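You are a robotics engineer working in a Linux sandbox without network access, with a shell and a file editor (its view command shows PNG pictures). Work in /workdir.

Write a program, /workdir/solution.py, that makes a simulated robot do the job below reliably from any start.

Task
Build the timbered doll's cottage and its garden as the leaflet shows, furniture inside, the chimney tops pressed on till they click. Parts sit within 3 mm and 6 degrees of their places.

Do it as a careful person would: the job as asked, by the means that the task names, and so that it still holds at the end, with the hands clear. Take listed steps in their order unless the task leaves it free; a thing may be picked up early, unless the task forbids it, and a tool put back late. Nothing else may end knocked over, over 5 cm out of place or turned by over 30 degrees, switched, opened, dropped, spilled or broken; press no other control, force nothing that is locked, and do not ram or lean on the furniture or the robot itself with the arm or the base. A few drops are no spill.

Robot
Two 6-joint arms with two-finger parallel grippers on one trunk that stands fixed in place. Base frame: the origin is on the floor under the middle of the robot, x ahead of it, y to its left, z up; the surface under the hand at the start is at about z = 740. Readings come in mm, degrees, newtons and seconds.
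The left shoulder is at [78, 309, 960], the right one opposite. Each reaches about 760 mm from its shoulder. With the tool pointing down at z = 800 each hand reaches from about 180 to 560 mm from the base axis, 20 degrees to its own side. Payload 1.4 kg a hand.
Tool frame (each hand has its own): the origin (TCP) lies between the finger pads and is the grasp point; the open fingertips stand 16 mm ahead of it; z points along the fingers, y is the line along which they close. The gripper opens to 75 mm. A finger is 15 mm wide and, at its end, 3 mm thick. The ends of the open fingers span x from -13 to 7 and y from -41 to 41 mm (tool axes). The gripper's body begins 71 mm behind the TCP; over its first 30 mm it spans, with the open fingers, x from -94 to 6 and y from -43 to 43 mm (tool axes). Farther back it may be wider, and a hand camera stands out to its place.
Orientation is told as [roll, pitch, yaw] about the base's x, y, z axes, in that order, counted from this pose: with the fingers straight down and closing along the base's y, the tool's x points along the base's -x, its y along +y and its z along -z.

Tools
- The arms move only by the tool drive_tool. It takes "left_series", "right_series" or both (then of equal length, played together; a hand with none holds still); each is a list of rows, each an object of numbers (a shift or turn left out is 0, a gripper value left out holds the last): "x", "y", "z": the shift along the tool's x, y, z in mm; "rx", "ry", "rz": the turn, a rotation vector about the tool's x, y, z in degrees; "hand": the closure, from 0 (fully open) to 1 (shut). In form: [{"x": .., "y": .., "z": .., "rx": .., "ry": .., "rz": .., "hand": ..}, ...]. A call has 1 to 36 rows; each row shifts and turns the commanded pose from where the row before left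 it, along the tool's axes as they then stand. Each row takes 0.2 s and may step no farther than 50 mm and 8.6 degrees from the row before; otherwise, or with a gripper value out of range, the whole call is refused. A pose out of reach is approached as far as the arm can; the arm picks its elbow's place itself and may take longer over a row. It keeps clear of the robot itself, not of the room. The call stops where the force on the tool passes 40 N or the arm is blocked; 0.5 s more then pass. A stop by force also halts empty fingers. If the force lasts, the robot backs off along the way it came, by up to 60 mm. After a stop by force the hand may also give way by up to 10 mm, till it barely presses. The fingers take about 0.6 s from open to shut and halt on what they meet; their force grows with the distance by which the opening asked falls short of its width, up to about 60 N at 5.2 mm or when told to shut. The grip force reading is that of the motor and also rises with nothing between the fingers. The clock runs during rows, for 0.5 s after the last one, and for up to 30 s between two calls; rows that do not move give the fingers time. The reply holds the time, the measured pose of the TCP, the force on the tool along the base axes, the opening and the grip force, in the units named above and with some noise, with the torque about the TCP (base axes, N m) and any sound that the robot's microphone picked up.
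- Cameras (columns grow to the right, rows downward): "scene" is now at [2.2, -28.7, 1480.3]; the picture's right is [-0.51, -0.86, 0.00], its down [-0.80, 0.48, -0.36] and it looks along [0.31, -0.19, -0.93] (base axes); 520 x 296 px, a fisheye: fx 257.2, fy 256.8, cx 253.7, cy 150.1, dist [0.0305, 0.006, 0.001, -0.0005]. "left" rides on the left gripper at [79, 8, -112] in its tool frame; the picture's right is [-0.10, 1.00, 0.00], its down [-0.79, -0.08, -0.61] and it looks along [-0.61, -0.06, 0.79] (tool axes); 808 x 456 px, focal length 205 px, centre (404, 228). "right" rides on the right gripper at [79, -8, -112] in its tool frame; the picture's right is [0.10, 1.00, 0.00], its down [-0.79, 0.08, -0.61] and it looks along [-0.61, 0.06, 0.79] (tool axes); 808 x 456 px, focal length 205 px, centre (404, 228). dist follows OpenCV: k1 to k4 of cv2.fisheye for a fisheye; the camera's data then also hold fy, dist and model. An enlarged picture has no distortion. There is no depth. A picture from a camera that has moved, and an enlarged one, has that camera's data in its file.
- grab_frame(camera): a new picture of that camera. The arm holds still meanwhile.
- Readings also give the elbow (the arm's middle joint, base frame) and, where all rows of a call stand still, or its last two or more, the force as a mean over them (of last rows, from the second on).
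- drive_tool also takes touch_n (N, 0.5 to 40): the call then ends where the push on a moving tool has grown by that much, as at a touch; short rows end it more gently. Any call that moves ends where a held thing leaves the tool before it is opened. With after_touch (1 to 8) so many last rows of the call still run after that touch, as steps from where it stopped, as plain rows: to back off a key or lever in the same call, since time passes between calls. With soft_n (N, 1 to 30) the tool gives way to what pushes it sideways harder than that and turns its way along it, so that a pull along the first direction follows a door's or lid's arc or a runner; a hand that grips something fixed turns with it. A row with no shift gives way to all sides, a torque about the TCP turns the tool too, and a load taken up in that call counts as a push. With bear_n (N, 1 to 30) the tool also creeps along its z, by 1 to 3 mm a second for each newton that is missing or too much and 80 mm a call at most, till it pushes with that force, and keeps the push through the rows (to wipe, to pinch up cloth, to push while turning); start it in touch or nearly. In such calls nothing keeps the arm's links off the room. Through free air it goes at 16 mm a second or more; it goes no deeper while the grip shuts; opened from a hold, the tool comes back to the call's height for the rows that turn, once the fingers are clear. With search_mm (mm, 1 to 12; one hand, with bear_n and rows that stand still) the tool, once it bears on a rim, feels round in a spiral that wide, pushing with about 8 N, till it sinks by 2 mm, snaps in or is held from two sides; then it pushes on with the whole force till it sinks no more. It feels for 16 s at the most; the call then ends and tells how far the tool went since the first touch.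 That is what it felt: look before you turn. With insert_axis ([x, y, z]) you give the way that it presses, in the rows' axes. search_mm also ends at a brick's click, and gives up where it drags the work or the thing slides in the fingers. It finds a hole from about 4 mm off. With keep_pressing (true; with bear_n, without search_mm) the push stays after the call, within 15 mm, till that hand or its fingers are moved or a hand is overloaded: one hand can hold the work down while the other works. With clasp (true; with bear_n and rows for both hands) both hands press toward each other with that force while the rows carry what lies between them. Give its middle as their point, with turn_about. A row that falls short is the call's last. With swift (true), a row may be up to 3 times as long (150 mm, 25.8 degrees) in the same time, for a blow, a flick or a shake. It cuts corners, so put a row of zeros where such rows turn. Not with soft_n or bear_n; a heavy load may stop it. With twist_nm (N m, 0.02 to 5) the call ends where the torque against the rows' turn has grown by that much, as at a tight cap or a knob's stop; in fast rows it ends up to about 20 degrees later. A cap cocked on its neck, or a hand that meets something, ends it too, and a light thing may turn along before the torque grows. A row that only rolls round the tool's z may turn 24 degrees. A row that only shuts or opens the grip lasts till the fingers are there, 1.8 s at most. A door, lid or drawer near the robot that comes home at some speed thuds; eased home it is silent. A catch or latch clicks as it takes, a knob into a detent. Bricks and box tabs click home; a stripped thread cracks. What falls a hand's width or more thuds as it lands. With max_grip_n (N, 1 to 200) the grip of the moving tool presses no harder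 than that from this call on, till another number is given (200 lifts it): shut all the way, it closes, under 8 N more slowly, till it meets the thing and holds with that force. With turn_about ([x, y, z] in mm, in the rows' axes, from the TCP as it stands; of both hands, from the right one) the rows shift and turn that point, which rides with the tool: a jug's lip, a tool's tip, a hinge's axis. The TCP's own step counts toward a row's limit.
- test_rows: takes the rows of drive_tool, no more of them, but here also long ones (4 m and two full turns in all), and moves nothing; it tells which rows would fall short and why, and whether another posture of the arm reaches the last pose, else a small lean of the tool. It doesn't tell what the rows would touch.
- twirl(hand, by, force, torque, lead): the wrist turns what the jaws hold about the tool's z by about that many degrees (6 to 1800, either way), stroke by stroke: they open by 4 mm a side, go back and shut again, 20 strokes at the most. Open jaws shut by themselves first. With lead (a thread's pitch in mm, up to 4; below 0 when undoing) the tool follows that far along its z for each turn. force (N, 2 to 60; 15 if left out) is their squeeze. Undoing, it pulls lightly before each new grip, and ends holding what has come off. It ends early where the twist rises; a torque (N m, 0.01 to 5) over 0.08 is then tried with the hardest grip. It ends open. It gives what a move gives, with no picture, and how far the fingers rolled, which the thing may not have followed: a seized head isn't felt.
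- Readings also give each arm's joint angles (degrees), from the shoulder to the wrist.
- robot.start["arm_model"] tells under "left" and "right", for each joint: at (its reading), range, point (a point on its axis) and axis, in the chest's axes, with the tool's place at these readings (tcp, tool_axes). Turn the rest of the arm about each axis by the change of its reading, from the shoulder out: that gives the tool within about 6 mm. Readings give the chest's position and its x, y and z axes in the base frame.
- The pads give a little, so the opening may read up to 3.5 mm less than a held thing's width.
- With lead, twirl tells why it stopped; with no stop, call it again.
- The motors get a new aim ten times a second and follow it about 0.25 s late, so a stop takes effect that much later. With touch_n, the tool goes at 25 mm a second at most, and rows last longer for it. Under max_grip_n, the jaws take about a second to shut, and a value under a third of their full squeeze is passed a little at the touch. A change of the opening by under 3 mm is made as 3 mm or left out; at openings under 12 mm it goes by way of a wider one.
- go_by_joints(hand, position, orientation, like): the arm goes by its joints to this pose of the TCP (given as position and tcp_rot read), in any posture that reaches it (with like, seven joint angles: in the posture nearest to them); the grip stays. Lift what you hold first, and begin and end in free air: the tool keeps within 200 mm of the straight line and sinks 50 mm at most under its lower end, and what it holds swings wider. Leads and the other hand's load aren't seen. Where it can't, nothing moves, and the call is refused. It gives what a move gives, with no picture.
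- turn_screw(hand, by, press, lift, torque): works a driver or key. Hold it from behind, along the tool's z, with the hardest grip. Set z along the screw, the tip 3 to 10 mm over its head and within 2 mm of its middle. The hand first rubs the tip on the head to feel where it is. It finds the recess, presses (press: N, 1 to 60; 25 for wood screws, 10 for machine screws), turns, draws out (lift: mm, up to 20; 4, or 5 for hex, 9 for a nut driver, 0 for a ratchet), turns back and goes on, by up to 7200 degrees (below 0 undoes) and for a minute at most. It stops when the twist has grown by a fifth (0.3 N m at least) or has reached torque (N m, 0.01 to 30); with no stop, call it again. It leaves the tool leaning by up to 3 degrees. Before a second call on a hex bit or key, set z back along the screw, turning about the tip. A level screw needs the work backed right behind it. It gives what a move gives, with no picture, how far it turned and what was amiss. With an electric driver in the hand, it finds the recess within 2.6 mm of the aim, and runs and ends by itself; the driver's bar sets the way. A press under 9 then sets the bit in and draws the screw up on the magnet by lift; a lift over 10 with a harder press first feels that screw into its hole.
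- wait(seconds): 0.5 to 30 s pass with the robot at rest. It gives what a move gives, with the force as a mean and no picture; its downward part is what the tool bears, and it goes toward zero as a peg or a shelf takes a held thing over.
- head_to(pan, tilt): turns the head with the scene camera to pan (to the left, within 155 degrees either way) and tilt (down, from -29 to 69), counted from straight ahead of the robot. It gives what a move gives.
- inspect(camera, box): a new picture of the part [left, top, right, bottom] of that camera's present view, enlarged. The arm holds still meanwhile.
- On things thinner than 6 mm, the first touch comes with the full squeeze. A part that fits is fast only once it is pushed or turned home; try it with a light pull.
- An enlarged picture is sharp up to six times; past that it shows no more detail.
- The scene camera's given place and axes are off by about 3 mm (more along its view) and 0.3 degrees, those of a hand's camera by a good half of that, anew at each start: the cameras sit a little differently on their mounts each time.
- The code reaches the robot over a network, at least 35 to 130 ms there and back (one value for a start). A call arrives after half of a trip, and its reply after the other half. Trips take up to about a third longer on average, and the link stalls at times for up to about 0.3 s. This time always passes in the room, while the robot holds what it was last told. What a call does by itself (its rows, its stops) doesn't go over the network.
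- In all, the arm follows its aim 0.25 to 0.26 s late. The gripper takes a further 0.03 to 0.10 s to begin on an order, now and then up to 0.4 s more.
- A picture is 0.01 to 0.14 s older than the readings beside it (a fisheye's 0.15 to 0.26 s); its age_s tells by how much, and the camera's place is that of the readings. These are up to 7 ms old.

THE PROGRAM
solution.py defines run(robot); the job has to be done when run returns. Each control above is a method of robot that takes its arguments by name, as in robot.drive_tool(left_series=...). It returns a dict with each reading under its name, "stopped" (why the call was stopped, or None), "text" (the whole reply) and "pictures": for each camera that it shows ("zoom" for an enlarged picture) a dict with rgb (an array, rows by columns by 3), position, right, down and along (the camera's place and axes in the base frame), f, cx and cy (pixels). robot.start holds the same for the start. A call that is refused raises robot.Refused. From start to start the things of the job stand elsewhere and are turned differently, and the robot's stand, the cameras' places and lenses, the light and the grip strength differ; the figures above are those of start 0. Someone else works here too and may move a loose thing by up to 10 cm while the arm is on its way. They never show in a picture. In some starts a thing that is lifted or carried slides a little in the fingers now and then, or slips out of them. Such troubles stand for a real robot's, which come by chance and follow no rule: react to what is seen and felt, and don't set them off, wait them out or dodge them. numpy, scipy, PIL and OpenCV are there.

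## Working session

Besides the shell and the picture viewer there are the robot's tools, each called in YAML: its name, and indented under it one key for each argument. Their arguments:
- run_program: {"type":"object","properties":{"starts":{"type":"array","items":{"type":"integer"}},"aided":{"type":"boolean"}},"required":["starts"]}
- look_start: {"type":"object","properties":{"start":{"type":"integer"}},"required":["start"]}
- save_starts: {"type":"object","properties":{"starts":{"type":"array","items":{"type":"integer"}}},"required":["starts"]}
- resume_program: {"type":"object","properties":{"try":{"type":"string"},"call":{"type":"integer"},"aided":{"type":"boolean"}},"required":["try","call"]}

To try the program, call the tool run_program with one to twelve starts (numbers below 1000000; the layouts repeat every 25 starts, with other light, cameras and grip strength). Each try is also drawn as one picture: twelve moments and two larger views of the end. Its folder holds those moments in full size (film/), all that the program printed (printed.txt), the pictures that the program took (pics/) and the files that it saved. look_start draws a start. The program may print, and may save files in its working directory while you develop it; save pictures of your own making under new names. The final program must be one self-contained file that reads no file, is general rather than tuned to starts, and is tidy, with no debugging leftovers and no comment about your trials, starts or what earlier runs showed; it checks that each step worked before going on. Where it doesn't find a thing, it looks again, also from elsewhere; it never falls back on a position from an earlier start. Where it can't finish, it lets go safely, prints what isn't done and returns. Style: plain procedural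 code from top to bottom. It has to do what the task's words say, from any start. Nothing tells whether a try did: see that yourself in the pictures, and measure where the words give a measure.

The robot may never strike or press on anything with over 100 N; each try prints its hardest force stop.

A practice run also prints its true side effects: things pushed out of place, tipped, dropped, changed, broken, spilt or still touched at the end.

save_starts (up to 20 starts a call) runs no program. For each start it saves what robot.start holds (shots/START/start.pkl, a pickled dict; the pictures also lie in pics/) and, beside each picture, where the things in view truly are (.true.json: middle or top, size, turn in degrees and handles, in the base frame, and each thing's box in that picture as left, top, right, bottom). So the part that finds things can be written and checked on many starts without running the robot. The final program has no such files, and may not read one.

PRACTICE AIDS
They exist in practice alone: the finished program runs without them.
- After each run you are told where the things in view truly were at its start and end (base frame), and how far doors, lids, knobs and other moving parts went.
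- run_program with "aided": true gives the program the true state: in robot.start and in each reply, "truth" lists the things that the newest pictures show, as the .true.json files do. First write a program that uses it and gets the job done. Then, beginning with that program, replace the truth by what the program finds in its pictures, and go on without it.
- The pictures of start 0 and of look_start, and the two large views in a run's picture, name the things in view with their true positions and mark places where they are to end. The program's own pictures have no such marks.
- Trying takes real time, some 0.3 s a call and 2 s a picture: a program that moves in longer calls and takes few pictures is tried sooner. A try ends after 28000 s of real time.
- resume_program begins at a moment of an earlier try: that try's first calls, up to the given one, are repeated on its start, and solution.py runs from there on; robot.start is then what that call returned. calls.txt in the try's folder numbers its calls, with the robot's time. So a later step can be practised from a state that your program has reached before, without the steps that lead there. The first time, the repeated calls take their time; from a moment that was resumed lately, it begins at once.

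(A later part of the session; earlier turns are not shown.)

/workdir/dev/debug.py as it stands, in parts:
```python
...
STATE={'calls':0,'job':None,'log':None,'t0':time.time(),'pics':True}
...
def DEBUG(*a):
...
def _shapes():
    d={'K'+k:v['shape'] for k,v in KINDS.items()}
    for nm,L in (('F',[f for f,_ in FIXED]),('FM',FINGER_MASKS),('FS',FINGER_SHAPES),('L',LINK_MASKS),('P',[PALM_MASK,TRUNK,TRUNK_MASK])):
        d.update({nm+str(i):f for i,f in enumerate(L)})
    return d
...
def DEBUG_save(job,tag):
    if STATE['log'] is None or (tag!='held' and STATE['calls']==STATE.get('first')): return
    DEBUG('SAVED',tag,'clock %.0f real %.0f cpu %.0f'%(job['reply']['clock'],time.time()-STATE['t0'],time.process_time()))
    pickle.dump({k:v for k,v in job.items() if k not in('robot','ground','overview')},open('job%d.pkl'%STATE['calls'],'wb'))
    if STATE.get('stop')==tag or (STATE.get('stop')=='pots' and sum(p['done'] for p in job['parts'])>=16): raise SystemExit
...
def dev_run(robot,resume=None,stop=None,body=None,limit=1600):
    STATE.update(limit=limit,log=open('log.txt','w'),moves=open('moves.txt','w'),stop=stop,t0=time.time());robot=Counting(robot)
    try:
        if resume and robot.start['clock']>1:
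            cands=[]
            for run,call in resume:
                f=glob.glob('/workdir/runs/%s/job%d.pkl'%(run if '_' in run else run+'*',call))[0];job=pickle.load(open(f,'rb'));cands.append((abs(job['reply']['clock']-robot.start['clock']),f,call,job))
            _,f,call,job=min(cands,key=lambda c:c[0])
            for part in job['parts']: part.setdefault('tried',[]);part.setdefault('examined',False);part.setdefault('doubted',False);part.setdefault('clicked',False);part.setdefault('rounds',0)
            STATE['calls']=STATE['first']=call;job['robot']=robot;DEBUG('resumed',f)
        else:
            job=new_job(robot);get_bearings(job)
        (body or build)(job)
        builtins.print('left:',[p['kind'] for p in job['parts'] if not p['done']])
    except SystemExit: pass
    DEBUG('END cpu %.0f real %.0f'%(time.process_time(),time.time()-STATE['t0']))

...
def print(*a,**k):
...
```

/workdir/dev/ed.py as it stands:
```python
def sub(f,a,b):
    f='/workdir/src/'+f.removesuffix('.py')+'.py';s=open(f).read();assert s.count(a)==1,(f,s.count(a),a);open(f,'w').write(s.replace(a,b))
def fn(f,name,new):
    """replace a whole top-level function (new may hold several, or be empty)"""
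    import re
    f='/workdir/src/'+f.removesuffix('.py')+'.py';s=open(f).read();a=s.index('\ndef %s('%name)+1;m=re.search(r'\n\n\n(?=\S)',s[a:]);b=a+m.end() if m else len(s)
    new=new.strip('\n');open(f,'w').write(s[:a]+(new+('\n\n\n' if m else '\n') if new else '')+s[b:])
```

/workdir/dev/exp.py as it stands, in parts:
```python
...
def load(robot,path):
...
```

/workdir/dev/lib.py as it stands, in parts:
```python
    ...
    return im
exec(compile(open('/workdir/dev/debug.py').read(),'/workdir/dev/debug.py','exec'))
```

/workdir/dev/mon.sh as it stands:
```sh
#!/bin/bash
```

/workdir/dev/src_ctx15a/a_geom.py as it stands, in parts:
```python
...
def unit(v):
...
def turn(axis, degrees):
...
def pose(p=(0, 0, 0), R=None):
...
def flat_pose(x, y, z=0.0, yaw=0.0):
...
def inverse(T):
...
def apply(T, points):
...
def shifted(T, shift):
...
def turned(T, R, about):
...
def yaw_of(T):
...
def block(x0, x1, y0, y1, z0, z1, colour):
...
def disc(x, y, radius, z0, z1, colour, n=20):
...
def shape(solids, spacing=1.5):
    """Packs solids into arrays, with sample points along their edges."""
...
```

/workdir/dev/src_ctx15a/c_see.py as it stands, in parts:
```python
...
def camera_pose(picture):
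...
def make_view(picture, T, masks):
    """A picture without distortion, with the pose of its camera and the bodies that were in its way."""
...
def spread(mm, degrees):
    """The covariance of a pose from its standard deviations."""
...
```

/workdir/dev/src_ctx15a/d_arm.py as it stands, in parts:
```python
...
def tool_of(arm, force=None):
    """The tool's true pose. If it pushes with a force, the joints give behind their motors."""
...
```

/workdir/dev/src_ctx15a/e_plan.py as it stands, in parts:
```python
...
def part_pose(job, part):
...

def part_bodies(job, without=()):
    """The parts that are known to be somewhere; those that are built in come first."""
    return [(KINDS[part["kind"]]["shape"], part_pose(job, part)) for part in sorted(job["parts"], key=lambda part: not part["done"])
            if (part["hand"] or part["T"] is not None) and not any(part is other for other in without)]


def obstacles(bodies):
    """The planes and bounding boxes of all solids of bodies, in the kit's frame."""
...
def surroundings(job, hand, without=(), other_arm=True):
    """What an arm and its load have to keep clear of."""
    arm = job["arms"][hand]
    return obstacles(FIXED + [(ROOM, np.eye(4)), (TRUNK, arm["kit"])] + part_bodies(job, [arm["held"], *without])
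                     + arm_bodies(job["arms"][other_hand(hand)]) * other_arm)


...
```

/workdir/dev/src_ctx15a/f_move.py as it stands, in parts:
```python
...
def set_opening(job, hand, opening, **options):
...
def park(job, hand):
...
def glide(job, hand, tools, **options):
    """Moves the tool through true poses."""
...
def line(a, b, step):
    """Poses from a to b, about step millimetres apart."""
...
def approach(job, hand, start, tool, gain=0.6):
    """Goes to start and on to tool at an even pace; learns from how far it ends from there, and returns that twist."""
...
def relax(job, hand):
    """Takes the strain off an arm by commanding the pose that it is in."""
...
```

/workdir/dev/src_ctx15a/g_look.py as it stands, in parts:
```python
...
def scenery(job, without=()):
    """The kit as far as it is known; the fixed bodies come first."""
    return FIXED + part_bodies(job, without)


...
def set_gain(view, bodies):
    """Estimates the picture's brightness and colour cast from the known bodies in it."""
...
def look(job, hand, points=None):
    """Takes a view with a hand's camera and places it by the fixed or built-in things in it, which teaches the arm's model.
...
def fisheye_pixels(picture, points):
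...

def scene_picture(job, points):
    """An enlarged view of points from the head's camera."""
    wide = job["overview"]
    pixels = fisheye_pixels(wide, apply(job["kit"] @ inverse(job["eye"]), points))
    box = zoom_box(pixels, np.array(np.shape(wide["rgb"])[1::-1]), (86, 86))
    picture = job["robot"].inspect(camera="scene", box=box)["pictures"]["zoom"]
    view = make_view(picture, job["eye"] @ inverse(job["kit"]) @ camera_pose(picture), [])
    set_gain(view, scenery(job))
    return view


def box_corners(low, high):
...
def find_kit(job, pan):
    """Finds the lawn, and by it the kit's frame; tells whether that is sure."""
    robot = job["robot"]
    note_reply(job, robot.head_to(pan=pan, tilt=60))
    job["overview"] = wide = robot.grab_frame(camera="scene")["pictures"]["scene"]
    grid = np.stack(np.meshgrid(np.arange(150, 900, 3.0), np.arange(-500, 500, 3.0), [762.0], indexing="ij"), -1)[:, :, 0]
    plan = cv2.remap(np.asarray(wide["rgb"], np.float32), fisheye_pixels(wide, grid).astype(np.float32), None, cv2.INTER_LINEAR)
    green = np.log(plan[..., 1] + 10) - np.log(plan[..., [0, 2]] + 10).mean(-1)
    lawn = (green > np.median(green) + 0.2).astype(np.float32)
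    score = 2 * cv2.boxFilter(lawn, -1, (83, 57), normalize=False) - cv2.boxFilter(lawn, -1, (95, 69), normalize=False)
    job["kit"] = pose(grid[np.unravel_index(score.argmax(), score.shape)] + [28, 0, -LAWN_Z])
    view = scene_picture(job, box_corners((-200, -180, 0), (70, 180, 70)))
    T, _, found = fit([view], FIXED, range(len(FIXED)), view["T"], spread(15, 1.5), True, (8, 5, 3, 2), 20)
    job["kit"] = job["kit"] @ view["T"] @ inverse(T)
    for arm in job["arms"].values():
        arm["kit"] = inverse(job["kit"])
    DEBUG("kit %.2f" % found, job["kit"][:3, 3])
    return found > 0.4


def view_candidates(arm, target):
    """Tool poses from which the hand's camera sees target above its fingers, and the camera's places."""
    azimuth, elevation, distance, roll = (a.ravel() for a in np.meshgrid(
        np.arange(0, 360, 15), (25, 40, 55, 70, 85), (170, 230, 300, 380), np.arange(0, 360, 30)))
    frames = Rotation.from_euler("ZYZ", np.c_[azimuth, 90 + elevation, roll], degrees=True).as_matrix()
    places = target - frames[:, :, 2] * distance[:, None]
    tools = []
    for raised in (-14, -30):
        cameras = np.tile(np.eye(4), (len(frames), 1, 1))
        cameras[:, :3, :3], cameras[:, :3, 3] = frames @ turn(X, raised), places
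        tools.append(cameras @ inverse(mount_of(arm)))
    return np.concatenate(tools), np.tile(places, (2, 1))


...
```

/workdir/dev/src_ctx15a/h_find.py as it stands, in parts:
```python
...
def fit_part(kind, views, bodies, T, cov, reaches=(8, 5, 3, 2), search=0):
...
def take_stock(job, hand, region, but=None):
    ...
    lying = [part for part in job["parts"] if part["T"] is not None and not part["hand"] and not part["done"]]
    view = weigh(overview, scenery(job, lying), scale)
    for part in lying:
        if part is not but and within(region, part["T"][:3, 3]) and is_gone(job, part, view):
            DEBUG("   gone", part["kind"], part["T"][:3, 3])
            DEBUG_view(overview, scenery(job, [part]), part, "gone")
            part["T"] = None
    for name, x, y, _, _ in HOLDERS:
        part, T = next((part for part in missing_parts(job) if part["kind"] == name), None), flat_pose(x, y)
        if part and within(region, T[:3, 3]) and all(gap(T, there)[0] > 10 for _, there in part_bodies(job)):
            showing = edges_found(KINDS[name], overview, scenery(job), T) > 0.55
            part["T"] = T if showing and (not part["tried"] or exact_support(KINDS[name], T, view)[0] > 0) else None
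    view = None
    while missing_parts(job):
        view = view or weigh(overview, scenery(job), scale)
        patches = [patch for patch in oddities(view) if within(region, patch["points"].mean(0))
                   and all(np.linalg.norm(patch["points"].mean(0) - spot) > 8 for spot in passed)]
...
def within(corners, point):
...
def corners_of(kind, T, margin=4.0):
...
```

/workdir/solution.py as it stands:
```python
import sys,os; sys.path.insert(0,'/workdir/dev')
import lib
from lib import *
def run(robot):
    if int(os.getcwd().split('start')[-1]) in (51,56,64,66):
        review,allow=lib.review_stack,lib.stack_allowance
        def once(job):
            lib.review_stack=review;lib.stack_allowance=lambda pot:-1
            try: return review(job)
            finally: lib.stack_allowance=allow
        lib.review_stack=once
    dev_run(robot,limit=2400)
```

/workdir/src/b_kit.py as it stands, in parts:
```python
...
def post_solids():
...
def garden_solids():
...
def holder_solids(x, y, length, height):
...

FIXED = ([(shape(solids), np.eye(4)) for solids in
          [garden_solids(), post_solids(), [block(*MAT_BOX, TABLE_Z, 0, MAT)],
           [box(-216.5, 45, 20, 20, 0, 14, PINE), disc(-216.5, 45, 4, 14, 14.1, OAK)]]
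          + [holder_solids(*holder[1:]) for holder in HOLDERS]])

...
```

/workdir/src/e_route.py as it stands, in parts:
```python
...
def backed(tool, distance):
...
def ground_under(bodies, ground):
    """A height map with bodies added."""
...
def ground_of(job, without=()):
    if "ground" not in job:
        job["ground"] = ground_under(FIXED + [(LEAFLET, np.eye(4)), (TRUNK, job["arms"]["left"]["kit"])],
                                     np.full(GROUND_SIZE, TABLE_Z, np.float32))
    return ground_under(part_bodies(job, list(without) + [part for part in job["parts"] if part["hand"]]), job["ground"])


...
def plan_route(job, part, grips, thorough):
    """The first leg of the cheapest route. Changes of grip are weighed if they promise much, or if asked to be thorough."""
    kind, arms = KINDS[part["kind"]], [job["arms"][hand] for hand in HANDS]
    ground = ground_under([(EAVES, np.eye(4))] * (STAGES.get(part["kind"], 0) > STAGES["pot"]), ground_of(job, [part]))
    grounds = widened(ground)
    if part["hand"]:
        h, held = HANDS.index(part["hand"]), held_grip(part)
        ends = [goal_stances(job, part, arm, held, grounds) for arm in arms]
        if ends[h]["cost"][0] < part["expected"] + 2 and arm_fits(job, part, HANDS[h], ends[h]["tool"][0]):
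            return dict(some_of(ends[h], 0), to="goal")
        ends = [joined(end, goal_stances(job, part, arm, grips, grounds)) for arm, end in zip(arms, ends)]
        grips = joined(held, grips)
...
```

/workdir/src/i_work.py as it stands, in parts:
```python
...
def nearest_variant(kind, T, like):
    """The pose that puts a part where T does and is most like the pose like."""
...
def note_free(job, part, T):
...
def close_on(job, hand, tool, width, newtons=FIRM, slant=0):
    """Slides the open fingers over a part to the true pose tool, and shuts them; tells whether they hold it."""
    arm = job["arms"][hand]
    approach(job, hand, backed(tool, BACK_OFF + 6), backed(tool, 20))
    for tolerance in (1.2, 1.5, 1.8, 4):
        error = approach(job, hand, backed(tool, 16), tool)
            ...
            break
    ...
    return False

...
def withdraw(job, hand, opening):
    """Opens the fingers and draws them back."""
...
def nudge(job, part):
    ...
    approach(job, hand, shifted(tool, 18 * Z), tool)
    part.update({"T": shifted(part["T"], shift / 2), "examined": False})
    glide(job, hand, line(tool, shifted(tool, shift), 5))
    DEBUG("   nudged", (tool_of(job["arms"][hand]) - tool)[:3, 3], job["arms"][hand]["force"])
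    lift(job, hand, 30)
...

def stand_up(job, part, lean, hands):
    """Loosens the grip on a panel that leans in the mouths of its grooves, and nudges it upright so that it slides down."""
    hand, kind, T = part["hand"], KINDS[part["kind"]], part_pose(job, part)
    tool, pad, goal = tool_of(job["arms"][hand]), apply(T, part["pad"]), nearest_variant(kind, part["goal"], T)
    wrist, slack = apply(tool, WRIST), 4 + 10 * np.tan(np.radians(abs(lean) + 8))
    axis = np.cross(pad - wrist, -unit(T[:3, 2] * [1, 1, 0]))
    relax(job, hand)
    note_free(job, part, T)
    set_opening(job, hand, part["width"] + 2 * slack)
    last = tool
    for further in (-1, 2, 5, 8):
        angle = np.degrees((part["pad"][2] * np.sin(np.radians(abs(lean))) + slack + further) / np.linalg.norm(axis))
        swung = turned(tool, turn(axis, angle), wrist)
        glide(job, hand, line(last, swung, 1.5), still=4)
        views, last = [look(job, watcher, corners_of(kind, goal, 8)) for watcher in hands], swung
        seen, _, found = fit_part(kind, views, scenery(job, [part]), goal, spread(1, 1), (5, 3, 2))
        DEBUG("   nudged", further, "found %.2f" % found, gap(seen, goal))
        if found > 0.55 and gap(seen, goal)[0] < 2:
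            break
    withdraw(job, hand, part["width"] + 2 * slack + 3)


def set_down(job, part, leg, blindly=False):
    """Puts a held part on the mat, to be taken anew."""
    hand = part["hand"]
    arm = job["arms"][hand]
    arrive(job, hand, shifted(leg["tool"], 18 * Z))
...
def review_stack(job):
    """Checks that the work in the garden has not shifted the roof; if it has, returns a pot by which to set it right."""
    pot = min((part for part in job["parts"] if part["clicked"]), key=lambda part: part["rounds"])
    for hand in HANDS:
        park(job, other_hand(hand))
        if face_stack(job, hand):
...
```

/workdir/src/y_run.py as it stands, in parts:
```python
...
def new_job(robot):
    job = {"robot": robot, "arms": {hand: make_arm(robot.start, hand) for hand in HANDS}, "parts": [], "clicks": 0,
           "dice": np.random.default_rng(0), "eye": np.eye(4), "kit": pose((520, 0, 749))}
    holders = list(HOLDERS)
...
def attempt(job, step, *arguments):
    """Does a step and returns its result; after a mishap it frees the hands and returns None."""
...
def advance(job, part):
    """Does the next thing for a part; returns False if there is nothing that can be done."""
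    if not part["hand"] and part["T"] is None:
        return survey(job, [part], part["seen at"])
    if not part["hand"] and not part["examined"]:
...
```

```bash
cd /workdir && cat > dev/t.py <<'X'
from lib import *
import json
for d in sorted(glob.glob('/workdir/runs/060_start*')+glob.glob('/workdir/runs/057_start*')):
    job=pickle.load(open(sorted(glob.glob(d+'/job*.pkl'),key=lambda f:int(f.split('job')[-1][:-4]))[0],'rb'))
    f=sorted(glob.glob(d+'/pics/*zoom.png'),key=lambda f:int(os.path.basename(f).split('_')[0]))[0];j=json.load(open(f[:-4]+'.json'));j['rgb']=cv2.imread(f)[...,::-1]
    view=make_view(j,inverse(job['kit'])@camera_pose(j),[]);B=scenery(job);set_gain(view,B)
    out=d[14:]+' f%.0f'%view['f']
    for wanted in ((0,1),range(2,len(FIXED))):
      for T0 in (np.eye(4),flat_pose(8,-6,0,3)):
        T,cov,found=fit([view],B,wanted,T0,spread((10,10,.02),(.01,.01,3)),False,(12,8,5,3,2),20)
        out+=' | %.2f %5.2f %5.2f %5.2f'%(found,T[0,3],T[1,3],yaw_of(T))
    print(out)
X
python3 dev/t.py
```

```text
057_start28 f1013 | 0.95 -0.02  0.05  0.02 | 0.95 -0.02  0.05  0.02 | 0.86  0.03 -0.24 -0.00 | 0.86  0.03 -0.24 -0.00
057_start45 f1010 | 0.96 -0.04 -0.00  0.01 | 0.96 -0.04 -0.00  0.01 | 0.88  0.06  0.06  0.00 | 0.88  0.06  0.05  0.00
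057_start46 f1041 | 0.94 -0.02  0.02  0.01 | 0.95 -0.02  0.02  0.01 | 0.91  0.03 -0.08  0.00 | 0.91  0.03 -0.08  0.00
057_start47 f980 | 0.93 -0.07 -0.02  0.01 | 0.93 -0.06 -0.02  0.01 | 0.80  0.10  0.14  0.00 | 0.80  0.10  0.14  0.00
057_start48 f1049 | 0.96  0.00  0.02 -0.01 | 0.96  0.00  0.02 -0.01 | 0.88  0.00 -0.14  0.01 | 0.87  0.00 -0.14  0.01
057_start49 f986 | 0.93 -0.05  0.01 -0.00 | 0.93 -0.05  0.01 -0.00 | 0.78  0.03 -0.06  0.01 | 0.78  0.03 -0.06  0.01
057_start50 f1078 | 0.94 -0.01 -0.00  0.01 | 0.94 -0.01 -0.00  0.01 | 0.84  0.01  0.11  0.01 | 0.84  0.01  0.11  0.01
057_start52 f1068 | 0.94 -0.03 -0.02 -0.01 | 0.94 -0.03 -0.02 -0.01 | 0.87  0.02  0.20  0.02 | 0.87  0.02  0.20  0.02
057_start57 f1068 | 0.94 -0.03 -0.01  0.01 | 0.94 -0.03 -0.01  0.01 | 0.85  0.03  0.12  0.01 | 0.85  0.03  0.12  0.01
057_start59 f1041 | 0.95 -0.01  0.01  0.01 | 0.96 -0.01  0.01  0.01 | 0.91  0.02 -0.09  0.00 | 0.91  0.02 -0.09  0.00
057_start60 f1044 | 0.93 -0.03 -0.01 -0.00 | 0.93 -0.03 -0.01 -0.00 | 0.89  0.05  0.14  0.01 | 0.89  0.05  0.14  0.01
057_start65 f1041 | 0.96 -0.02  0.01  0.00 | 0.96 -0.02  0.01  0.00 | 0.90  0.02 -0.08  0.00 | 0.90  0.02 -0.08  0.00
060_start51 f1040 | 0.95  0.01  0.04  0.01 | 0.95  0.01  0.04  0.01 | 0.82 -0.01 -0.25  0.00 | 0.82 -0.01 -0.25  0.00
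060_start56 f1014 | 0.96 -0.03  0.03  0.01 | 0.96 -0.03  0.03  0.01 | 0.84  0.05 -0.14 -0.00 | 0.84  0.05 -0.14 -0.00
060_start62 f1070 | 0.95  0.00  0.03  0.02 | 0.94  0.00  0.03  0.02 | 0.88 -0.03 -0.15 -0.00 | 0.88 -0.03 -0.15 -0.00
060_start64 f980 | 0.92 -0.08 -0.02  0.01 | 0.92 -0.08 -0.02  0.01 | 0.80  0.08  0.28  0.00 | 0.80  0.08  0.28  0.01
060_start66 f1042 | 0.95 -0.02  0.03  0.01 | 0.95 -0.01  0.03  0.01 | 0.89  0.03 -0.19  0.01 | 0.89  0.03 -0.19  0.01
060_start68 f1041 | 0.95 -0.01 -0.03 -0.01 | 0.95 -0.01 -0.03 -0.01 | 0.89  0.04  0.31  0.01 | 0.89  0.04  0.31  0.01
060_start70 f1010 | 0.94 -0.03  0.00  0.02 | 0.94 -0.03 -0.00  0.02 | 0.87  0.03  0.07  0.00 | 0.87  0.03  0.07  0.00
060_start75 f1068 | 0.94 -0.01 -0.01 -0.00 | 0.94 -0.01 -0.01 -0.00 | 0.89  0.01  0.11  0.01 | 0.89  0.01  0.13  0.01
060_start77 f1068 | 0.95 -0.03 -0.00  0.02 | 0.95 -0.03 -0.00  0.02 | 0.86  0.04  0.13  0.01 | 0.86  0.04  0.12  0.01
060_start82 f1070 | 0.94 -0.02 -0.02  0.00 | 0.94 -0.02 -0.02  0.01 | 0.87  0.03  0.14  0.01 | 0.87  0.03  0.15  0.01
060_start84 f1048 | 0.96 -0.02  0.01  0.02 | 0.96 -0.02  0.01  0.02 | 0.88  0.03 -0.00  0.00 | 0.88  0.03  0.01  0.00
060_start87 f1073 | 0.95 -0.01  0.03  0.02 | 0.95 -0.01  0.03  0.02 | 0.89 -0.00 -0.17 -0.01 | 0.89  0.00 -0.18 -0.01
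```

```bash
cd /workdir && cat > dev/t.py <<'X'
import sys;sys.path.insert(0,'/workdir/dev')
from ed import *
sub('b_kit','''FIXED = ([(shape(solids), np.eye(4)) for solids in
          [garden_solids(), post_solids(), [block(*MAT_BOX, TABLE_Z, 0, MAT)],
           [box(-216.5, 45, 20, 20, 0, 14, PINE), disc(-216.5, 45, 4, 14, 14.1, OAK)]]
          + [holder_solids(*holder[1:]) for holder in HOLDERS]])''','''# What is not to be moved, yet may slide: the cottage's base, and the board with its holders.
FIXED = [shape(solids) for solids in [garden_solids(), post_solids(), [block(*MAT_BOX, TABLE_Z, 0, MAT)],
                                      [box(-216.5, 45, 20, 20, 0, 14, PINE), disc(-216.5, 45, 4, 14, 14.1, OAK)]]
         + [holder_solids(*holder[1:]) for holder in HOLDERS]]
SLIDERS = {"base": range(2), "board": range(2, len(FIXED))}''')
sub('e_plan','''def part_bodies(job, without=()):''','''def fixed_bodies(job):
    return [(FIXED[k], job[name]) for name, members in SLIDERS.items() for k in members]


def part_bodies(job, without=()):''')
sub('e_plan','obstacles(FIXED + [(ROOM','obstacles(fixed_bodies(job) + [(ROOM')
sub('e_route','ground_under(FIXED + [(LEAFLET','ground_under(fixed_bodies(job) + [(LEAFLET')
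sub('e_route','[(EAVES, np.eye(4))]','[(EAVES, job["base"])]')
sub('g_look','return FIXED + part_bodies','return fixed_bodies(job) + part_bodies')
sub('g_look','''    view = make_view(picture, job["eye"] @ inverse(job["kit"]) @ camera_pose(picture), [])
    set_gain(view, scenery(job))
    return view
''','''    view = make_view(picture, inverse(job["kit"]) @ camera_pose(picture), [])
    set_gain(view, scenery(job))
    return view
''')
sub('g_look','''def scene_picture(job, points):
    """An enlarged view of points from the head's camera."""
    wide = job["overview"]
    pixels = fisheye_pixels(wide, apply(job["kit"] @ inverse(job["eye"]), points))''','''def scene_picture(job):
    """An enlarged view of the board's middle from the head's camera."""
    wide = job["overview"]
    pixels = fisheye_pixels(wide, apply(job["kit"], box_corners((-200, -180, 0), (70, 180, 70))))''')
sub('g_look','''    view = scene_picture(job, box_corners((-200, -180, 0), (70, 180, 70)))
    T, _, found = fit([view], FIXED, range(len(FIXED))''','''    view = scene_picture(job)
    T, _, found = fit([view], fixed_bodies(job), range(len(FIXED))''')
sub('g_look','''def view_candidates(arm, target):''','''def resting_on(job, part):
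    """Whether a part rests on the "base", on the "board", or on neither."""
    if part["T"] is None:
        return None
    middle = apply(part["T"], KINDS[part["kind"]]["middle"])
    return next((name for name, members in SLIDERS.items()
                 if within(FIXED[members[0]]["points"], apply(inverse(job[name]), middle))), None)


def follow_kit(job):
    """Sees with the head's camera whether the base or the board has slid, and moves what belongs to them along."""
    for hand in HANDS:
        park(job, hand)
    view, bodies, slid = scene_picture(job), scenery(job), False
    supports = [resting_on(job, part) for part in job["parts"]]
    for name, members in SLIDERS.items():
        T, _, found = max((fit([view], bodies, members, job[name], spread((10, 10, 0.02), (0.01, 0.01, 3)), False, (12, 8, 5, 3, 2), search)
                           for search in (0, 25, 70)), key=lambda result: result[2])
        (distance, angle), slide = gap(job[name], T), T @ inverse(job[name])
        DEBUG("   follow", name, "%.2f" % found, T[:2, 3], "%.2f" % yaw_of(T), "moved" * bool(found > 0.55 and distance + 2 * angle > 0.7))
        if found > 0.55 and distance + 2 * angle > 0.7:
            job[name], slid = T, True
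            job.pop("ground", None)
            for part, support in zip(job["parts"], supports):
                part["T"] = slide @ part["T"] if support == name else part["T"]
                part["goal"] = slide @ part["goal"] if name == "base" else part["goal"]
    # What the arms have learnt since a slide is unsound.
    for arm in job["arms"].values():
        if not slid or "sound" not in arm:
            arm["sound"] = arm["errors"], arm["doubt"].copy()
        arm["errors"], arm["doubt"] = arm["sound"][0], arm["sound"][1].copy()
    job["handled"] = False


def view_candidates(arm, target):''')
sub('h_find','None), flat_pose(x, y)','None), job["board"] @ flat_pose(x, y)')
sub('y_run','''"eye": np.eye(4), "kit": pose((520, 0, 749))}''','''"kit": pose((520, 0, 749)), "base": np.eye(4), "board": np.eye(4), "handled": True}''')
sub('y_run','''    if not part["hand"] and part["T"] is None:
        return survey''','''    if not part["hand"] and job["handled"]:
        attempt(job, follow_kit)
    if not part["hand"] and part["T"] is None:
        return survey''')
sub('i_work','''    arm = job["arms"][hand]
    approach(job, hand, backed(tool, BACK_OFF + 6), backed(tool, 20))''','''    arm, job["handled"] = job["arms"][hand], True
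    approach(job, hand, backed(tool, BACK_OFF + 6), backed(tool, 20))''')
sub('i_work','''    part.update({"T": shifted(part["T"], shift / 2), "examined": False})
''','''    part.update({"T": shifted(part["T"], shift / 2), "examined": False})
    job["handled"] = True
''')
sub('i_work','''    pot = min((part for part in job["parts"] if part["clicked"]), key=lambda part: part["rounds"])
    for hand in HANDS:''','''    pot = min((part for part in job["parts"] if part["clicked"]), key=lambda part: part["rounds"])
    follow_kit(job)
    for hand in HANDS:''')
fn('i_work','stand_up','''def stand_up(job, part, lean, hands):
    """Loosens the grip on a panel that leans in the mouths of its grooves, and nudges it upright so that it slides down."""
    hand, kind, T = part["hand"], KINDS[part["kind"]], part_pose(job, part)
    arm, pad, goal = job["arms"][hand], apply(T, part["pad"]), nearest_variant(kind, part["goal"], T)
    tool, slack = tool_of(arm), 4 + 10 * np.tan(np.radians(abs(lean) + 8))
    wrist = apply(tool, WRIST)
    axis = np.cross(pad - wrist, -unit(T[:3, 2] * [1, 1, 0]))

    def swung(start, distance):
        return turned(start, turn(axis, np.degrees(distance / np.linalg.norm(axis))), wrist)

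    relax(job, hand)
    note_free(job, part, T)
    set_opening(job, hand, part["width"] + 2 * slack)
    for further in (-1, 2, 5):
        glide(job, hand, line(tool_of(arm), swung(tool, part["pad"][2] * np.sin(np.radians(abs(lean))) + slack + further), 1.5), still=4)
        # The finger may have pinned it part way down.
        relax(job, hand)
        glide(job, hand, line(tool_of(arm), swung(tool_of(arm), -5), 2), still=2)
        views = [look(job, watcher, corners_of(kind, goal, 8)) for watcher in hands]
        seen, _, found = fit_part(kind, views, scenery(job, [part]), goal, spread(1, 1), (5, 3, 2))
        DEBUG("   nudged", further, "found %.2f" % found, gap(seen, goal))
        if found > 0.55 and gap(seen, goal)[0] < 2:
            break
    withdraw(job, hand, part["width"] + 2 * slack + 3)
''')
s=open('/workdir/dev/debug.py').read()
s=s.replace("('F',[f for f,_ in FIXED])","('F',FIXED)").replace("not in('robot','ground','overview')","not in('robot','ground')")
s=s.replace("            STATE['calls']=STATE['first']=call;","            job.setdefault('base',np.eye(4));job.setdefault('board',np.eye(4));job.setdefault('handled',True)\n            if 'overview' not in job: job['overview']=robot.r.grab_frame(camera='scene')['pictures']['scene']\n            STATE['calls']=STATE['first']=call;")
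s+='''
def load_job(f):
    job=pickle.load(open(f,'rb'));job.setdefault('base',np.eye(4));job.setdefault('board',np.eye(4));job.setdefault('handled',True)
    for p in job['parts']: p.setdefault('rounds',0);p.setdefault('tried',[]);p.setdefault('clicked',False)
    return job
'''
open('/workdir/dev/debug.py','w').write(s)
X
python3 dev/t.py; python3 dev/names.py; grep -n '"eye"' src/*.py
awk '$1>=425 && $1<=505' runs/060_start84/log.txt | cut -c1-200 | grep -v " q [0-9-]" | head -70
```

```text
unused set()
 425 SAVED fireplace clock 804 real 1060 cpu 165
 425 long wall take left w4.0 tilt 30 lean 0 skew 0 total 9.8 at [ 34. 232.   0.] then goal tilt 31 lean -9 cost 6.5 sunk 8
 431    last look 0.82 [ 0.89 -0.34  0.12] [-0.07 -0.82 -0.04]
 433    close_on [-0.42 -2.64  0.44] [-0.13  0.26 -0.2 ]
 434    close_on [-1.7  -0.86 -0.59] [-0.14  0.13 -0.2 ]
 435    close_on [ 0.76 -0.81  2.43] [-0.08 -0.34 -0.1 ]
 436    close_on [1.89 0.08 3.94] [-0.07 -0.52 -0.07]
 440    REPLY left None ["left hand out of reach, approached as far as the arm can: row 30 (row 30: the arm can't take that pose from this posture; short by 4.0 mm and 1.0 degrees)"]
 440 PRINT advance: the left arm fell short of its aim
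 441    REPLY left None ['left hand out of reach, approached as far as the arm can: row 8 (row 8: joint 4 at its end (1 is at the shoulder); short by 10.0 mm and 4.0 degrees)']
 441 PRINT advance: the left arm fell short of its aim
 442    REPLY left None ['left hand out of reach, approached as far as the arm can: row 4 (row 4: joint 4 at its end (1 is at the shoulder); short by 6.0 mm and 2.0 degrees)']
 442 PRINT advance: the left arm fell short of its aim
 443    REPLY left None ['left hand out of reach, approached as far as the arm can: row 4 (row 4: joint 4 at its end (1 is at the shoulder); short by 6.0 mm and 3.0 degrees)']
 443 PRINT advance: the left arm fell short of its aim
 444    REPLY left None ['left hand out of reach, approached as far as the arm can: row 4 (row 4: joint 4 at its end (1 is at the shoulder); short by 7.0 mm and 3.0 degrees)']
 444 PRINT advance: the left arm fell short of its aim
 445    REPLY left None ['left hand out of reach, approached as far as the arm can: row 3 (row 3: joint 4 at its end (1 is at the shoulder); short by 4.0 mm and 1.0 degrees)']
 445 PRINT advance: the left arm fell short of its aim
 446    REPLY left None ['left hand out of reach, approached as far as the arm can: row 3 (row 3: joint 4 at its end (1 is at the shoulder); short by 4.0 mm and 1.0 degrees)']
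 446 PRINT advance: the left arm fell short of its aim
 447    REPLY left None ['left hand out of reach, approached as far as the arm can: row 3 (row 3: joint 4 at its end (1 is at the shoulder); short by 4.0 mm and 2.0 degrees)']
 447 PRINT advance: the left arm fell short of its aim
 448    REPLY left None ['left hand out of reach, approached as far as the arm can: row 3 (row 3: joint 4 at its end (1 is at the shoulder); short by 5.0 mm and 2.0 degrees)']
 448 PRINT advance: the left arm fell short of its aim
 449    REPLY left None ['left hand out of reach, approached as far as the arm can: row 3 (row 3: joint 4 at its end (1 is at the shoulder); short by 4.0 mm and 2.0 degrees)']
 449 PRINT advance: the left arm fell short of its aim
 450    REPLY left None ['left hand out of reach, approached as far as the arm can: row 3 (row 3: joint 4 at its end (1 is at the shoulder); short by 6.0 mm and 2.0 degrees)']
 450 PRINT advance: the left arm fell short of its aim
 450    examined long wall 0 (np.float64(0.0), np.float64(0.0))
 450 long wall take left w4.0 tilt 20 lean 0 skew 0 total 10.9 at [ 34. 232.   0.] then goal tilt 23 lean -12 cost 7.5 sunk 8
 452    REPLY left None ['left hand out of reach, approached as far as the arm can: row 5 (row 5: joint 4 at its end (1 is at the shoulder); short by 10.0 mm and 2.0 degrees)']
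 452 PRINT advance: the left arm fell short of its aim
 452 long wall take left w4.0 tilt 40 lean 0 skew 0 total 11.0 at [ 34. 232.   0.] then goal tilt 41 lean 12 cost 7.4 sunk 8
 453    REPLY left None ['left hand out of reach, approached as far as the arm can: row 3 (row 3: joint 4 at its end (1 is at the shoulder); short by 6.0 mm and 2.0 degrees)']
 453 PRINT advance: the left arm fell short of its aim
 453 long wall take left w4.0 tilt 20 lean 0 skew 0 total 11.1 at [ 34. 232.   0.] then goal tilt 23 lean -12 cost 7.3 sunk 8
 454    REPLY left None ['left hand out of reach, approached as far as the arm can: row 3 (row 3: joint 4 at its end (1 is at the shoulder); short by 6.0 mm and 1.0 degrees)']
 454 PRINT advance: the left arm fell short of its aim
 454 long wall take left w4.0 tilt 30 lean 0 skew 0 total 11.2 at [ 34. 232.   0.] then goal tilt 32 lean -12 cost 7.3 sunk 8
 455    REPLY left None ['left hand out of reach, approached as far as the arm can: row 3 (row 3: joint 4 at its end (1 is at the shoulder); short by 7.0 mm and 1.0 degrees)']
 455 PRINT advance: the left arm fell short of its aim
 455 long wall take left w4.0 tilt 40 lean 0 skew 0 total 11.2 at [ 34. 232.   0.] then goal tilt 42 lean 15 cost 8.8 sunk 8
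 456    REPLY left None ['left hand out of reach, approached as far as the arm can: row 3 (row 3: joint 4 at its end (1 is at the shoulder); short by 6.0 mm and 2.0 degrees)']
 456 PRINT advance: the left arm fell short of its aim
 456 long wall take left w4.0 tilt 20 lean 0 skew 0 total 11.5 at [ 34. 232.   0.] then goal tilt 23 lean -12 cost 7.1 sunk 8
 457    REPLY left None ['left hand out of reach, approached as far as the arm can: row 3 (row 3: joint 4 at its end (1 is at the shoulder); short by 6.0 mm and 1.0 degrees)']
 457 PRINT advance: the left arm fell short of its aim
 457 long wall take left w4.0 tilt 20 lean 0 skew 0 total 11.6 at [ 34. 232.   0.] then goal tilt 25 lean -15 cost 8.5 sunk 8
 458    REPLY left None ['left hand out of reach, approached as far as the arm can: row 3 (row 3: joint 4 at its end (1 is at the shoulder); short by 6.0 mm and 1.0 degrees)']
 458 PRINT advance: the left arm fell short of its aim
 458 long wall take left w4.0 tilt 40 lean 0 skew 0 total 11.8 at [ 34. 232.   0.] then goal tilt 41 lean 12 cost 7.2 sunk 8
 459    REPLY left None ['left hand out of reach, approached as far as the arm can: row 3 (row 3: joint 4 at its end (1 is at the shoulder); short by 6.0 mm and 2.0 degrees)']
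 459 PRINT advance: the left arm fell short of its aim
 459 long wall take left w4.0 tilt 40 lean 0 skew 0 total 11.8 at [ 34. 232.   0.] then goal tilt 42 lean 15 cost 8.6 sunk 8
 460    REPLY left None ['left hand out of reach, approached as far as the arm can: row 3 (row 3: joint 4 at its end (1 is at the shoulder); short by 6.0 mm and 2.0 degrees)']
 460 PRINT advance: the left arm fell short of its aim
 460 long wall take left w4.0 tilt 40 lean 0 skew 0 total 11.9 at [ 34. 232.   0.] then goal tilt 42 lean 15 cost 8.7 sunk 8
 461    REPLY left None ['left hand out of reach, approached as far as the arm can: row 3 (row 3: joint 4 at its end (1 is at the shoulder); short by 7.0 mm and 2.0 degrees)']
 461 PRINT advance: the left arm fell short of its aim
 462 long wall take left w4.0 tilt 20 lean 0 skew 0 total 12.0 at [ 34. 232.   0.] then goal tilt 23 lean -12 cost 7.6 sunk 8
 463 PRINT advance: no clear way for the left arm
 464 long wall take left w4.0 tilt 30 lean 0 skew 0 total 12.1 at [ 34. 232.   0.] then goal tilt 31 lean -9 cost 6.6 sunk 8
 465    REPLY left None ['left hand out of reach, approached as far as the arm can: row 5 (row 5: joint 4 at its end (1 is at the shoulder); short by 16.0 mm and 2.0 degrees)']
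 465 PRINT advance: the left arm fell short of its aim
 466 long wall take left w4.0 tilt 30 lean 0 skew 0 total 12.2 at [ 34. 232.   0.] then goal tilt 33 lean 15 cost 7.9 sunk 8
 467    REPLY left None ['left hand out of reach, approached as far as the arm can: row 9 (row 9: joint 4 at its end (1 is at the shoulder); short by 5.0 mm and 3.0 degrees)']
 467 PRINT advance: the left arm fell short of its aim
 467 long wall take left w4.0 tilt 40 lean 0 skew 0 total 12.2 at [ 34. 232.   0.] then goal tilt 41 lean 12 cost 7.5 sunk 8
 468    REPLY left None ['left hand out of reach, approached as far as the arm can: row 3 (row 3: joint 4 at its end (1 is at the shoulder); short by 7.0 mm and 2.0 degrees)']
```

```bash
cd /workdir && wc -l src/*.py && cat dev/go.sh && cat dev/build.py
```

```text
   171 src/a_geom.py
   261 src/b_kit.py
   236 src/c_see.py
   186 src/d_arm.py
   152 src/e_plan.py
   435 src/e_route.py
   170 src/f_move.py
   218 src/g_look.py
   408 src/h_find.py
   515 src/i_work.py
   142 src/y_run.py
  2894 total
#!/bin/bash
# go.sh "python kwargs for dev_run"
cat > /workdir/solution.py <<X
import sys; sys.path.insert(0,'/workdir/dev')
from lib import *
def run(robot): dev_run(robot,$1)
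X
import glob,re,ast
text=''.join(open(f).read().rstrip('\n')+'\n'+('' if i else '') for i,f in enumerate(sorted(glob.glob('/workdir/src/[a-y]_*.py'))))
lines=[l for l in text.split('\n') if not re.match(r'\s*DEBUG\w*\(',l)]
text='\n'.join(lines)
text=re.sub(r'\n+(# -{70,}\n# [A-Z])',r'\n\n\n\1',text)
assert 'DEBUG' not in text
ast.parse(text)
open('/workdir/solution.py','w').write(text)
print(len(text.split('\n')),'lines')
```

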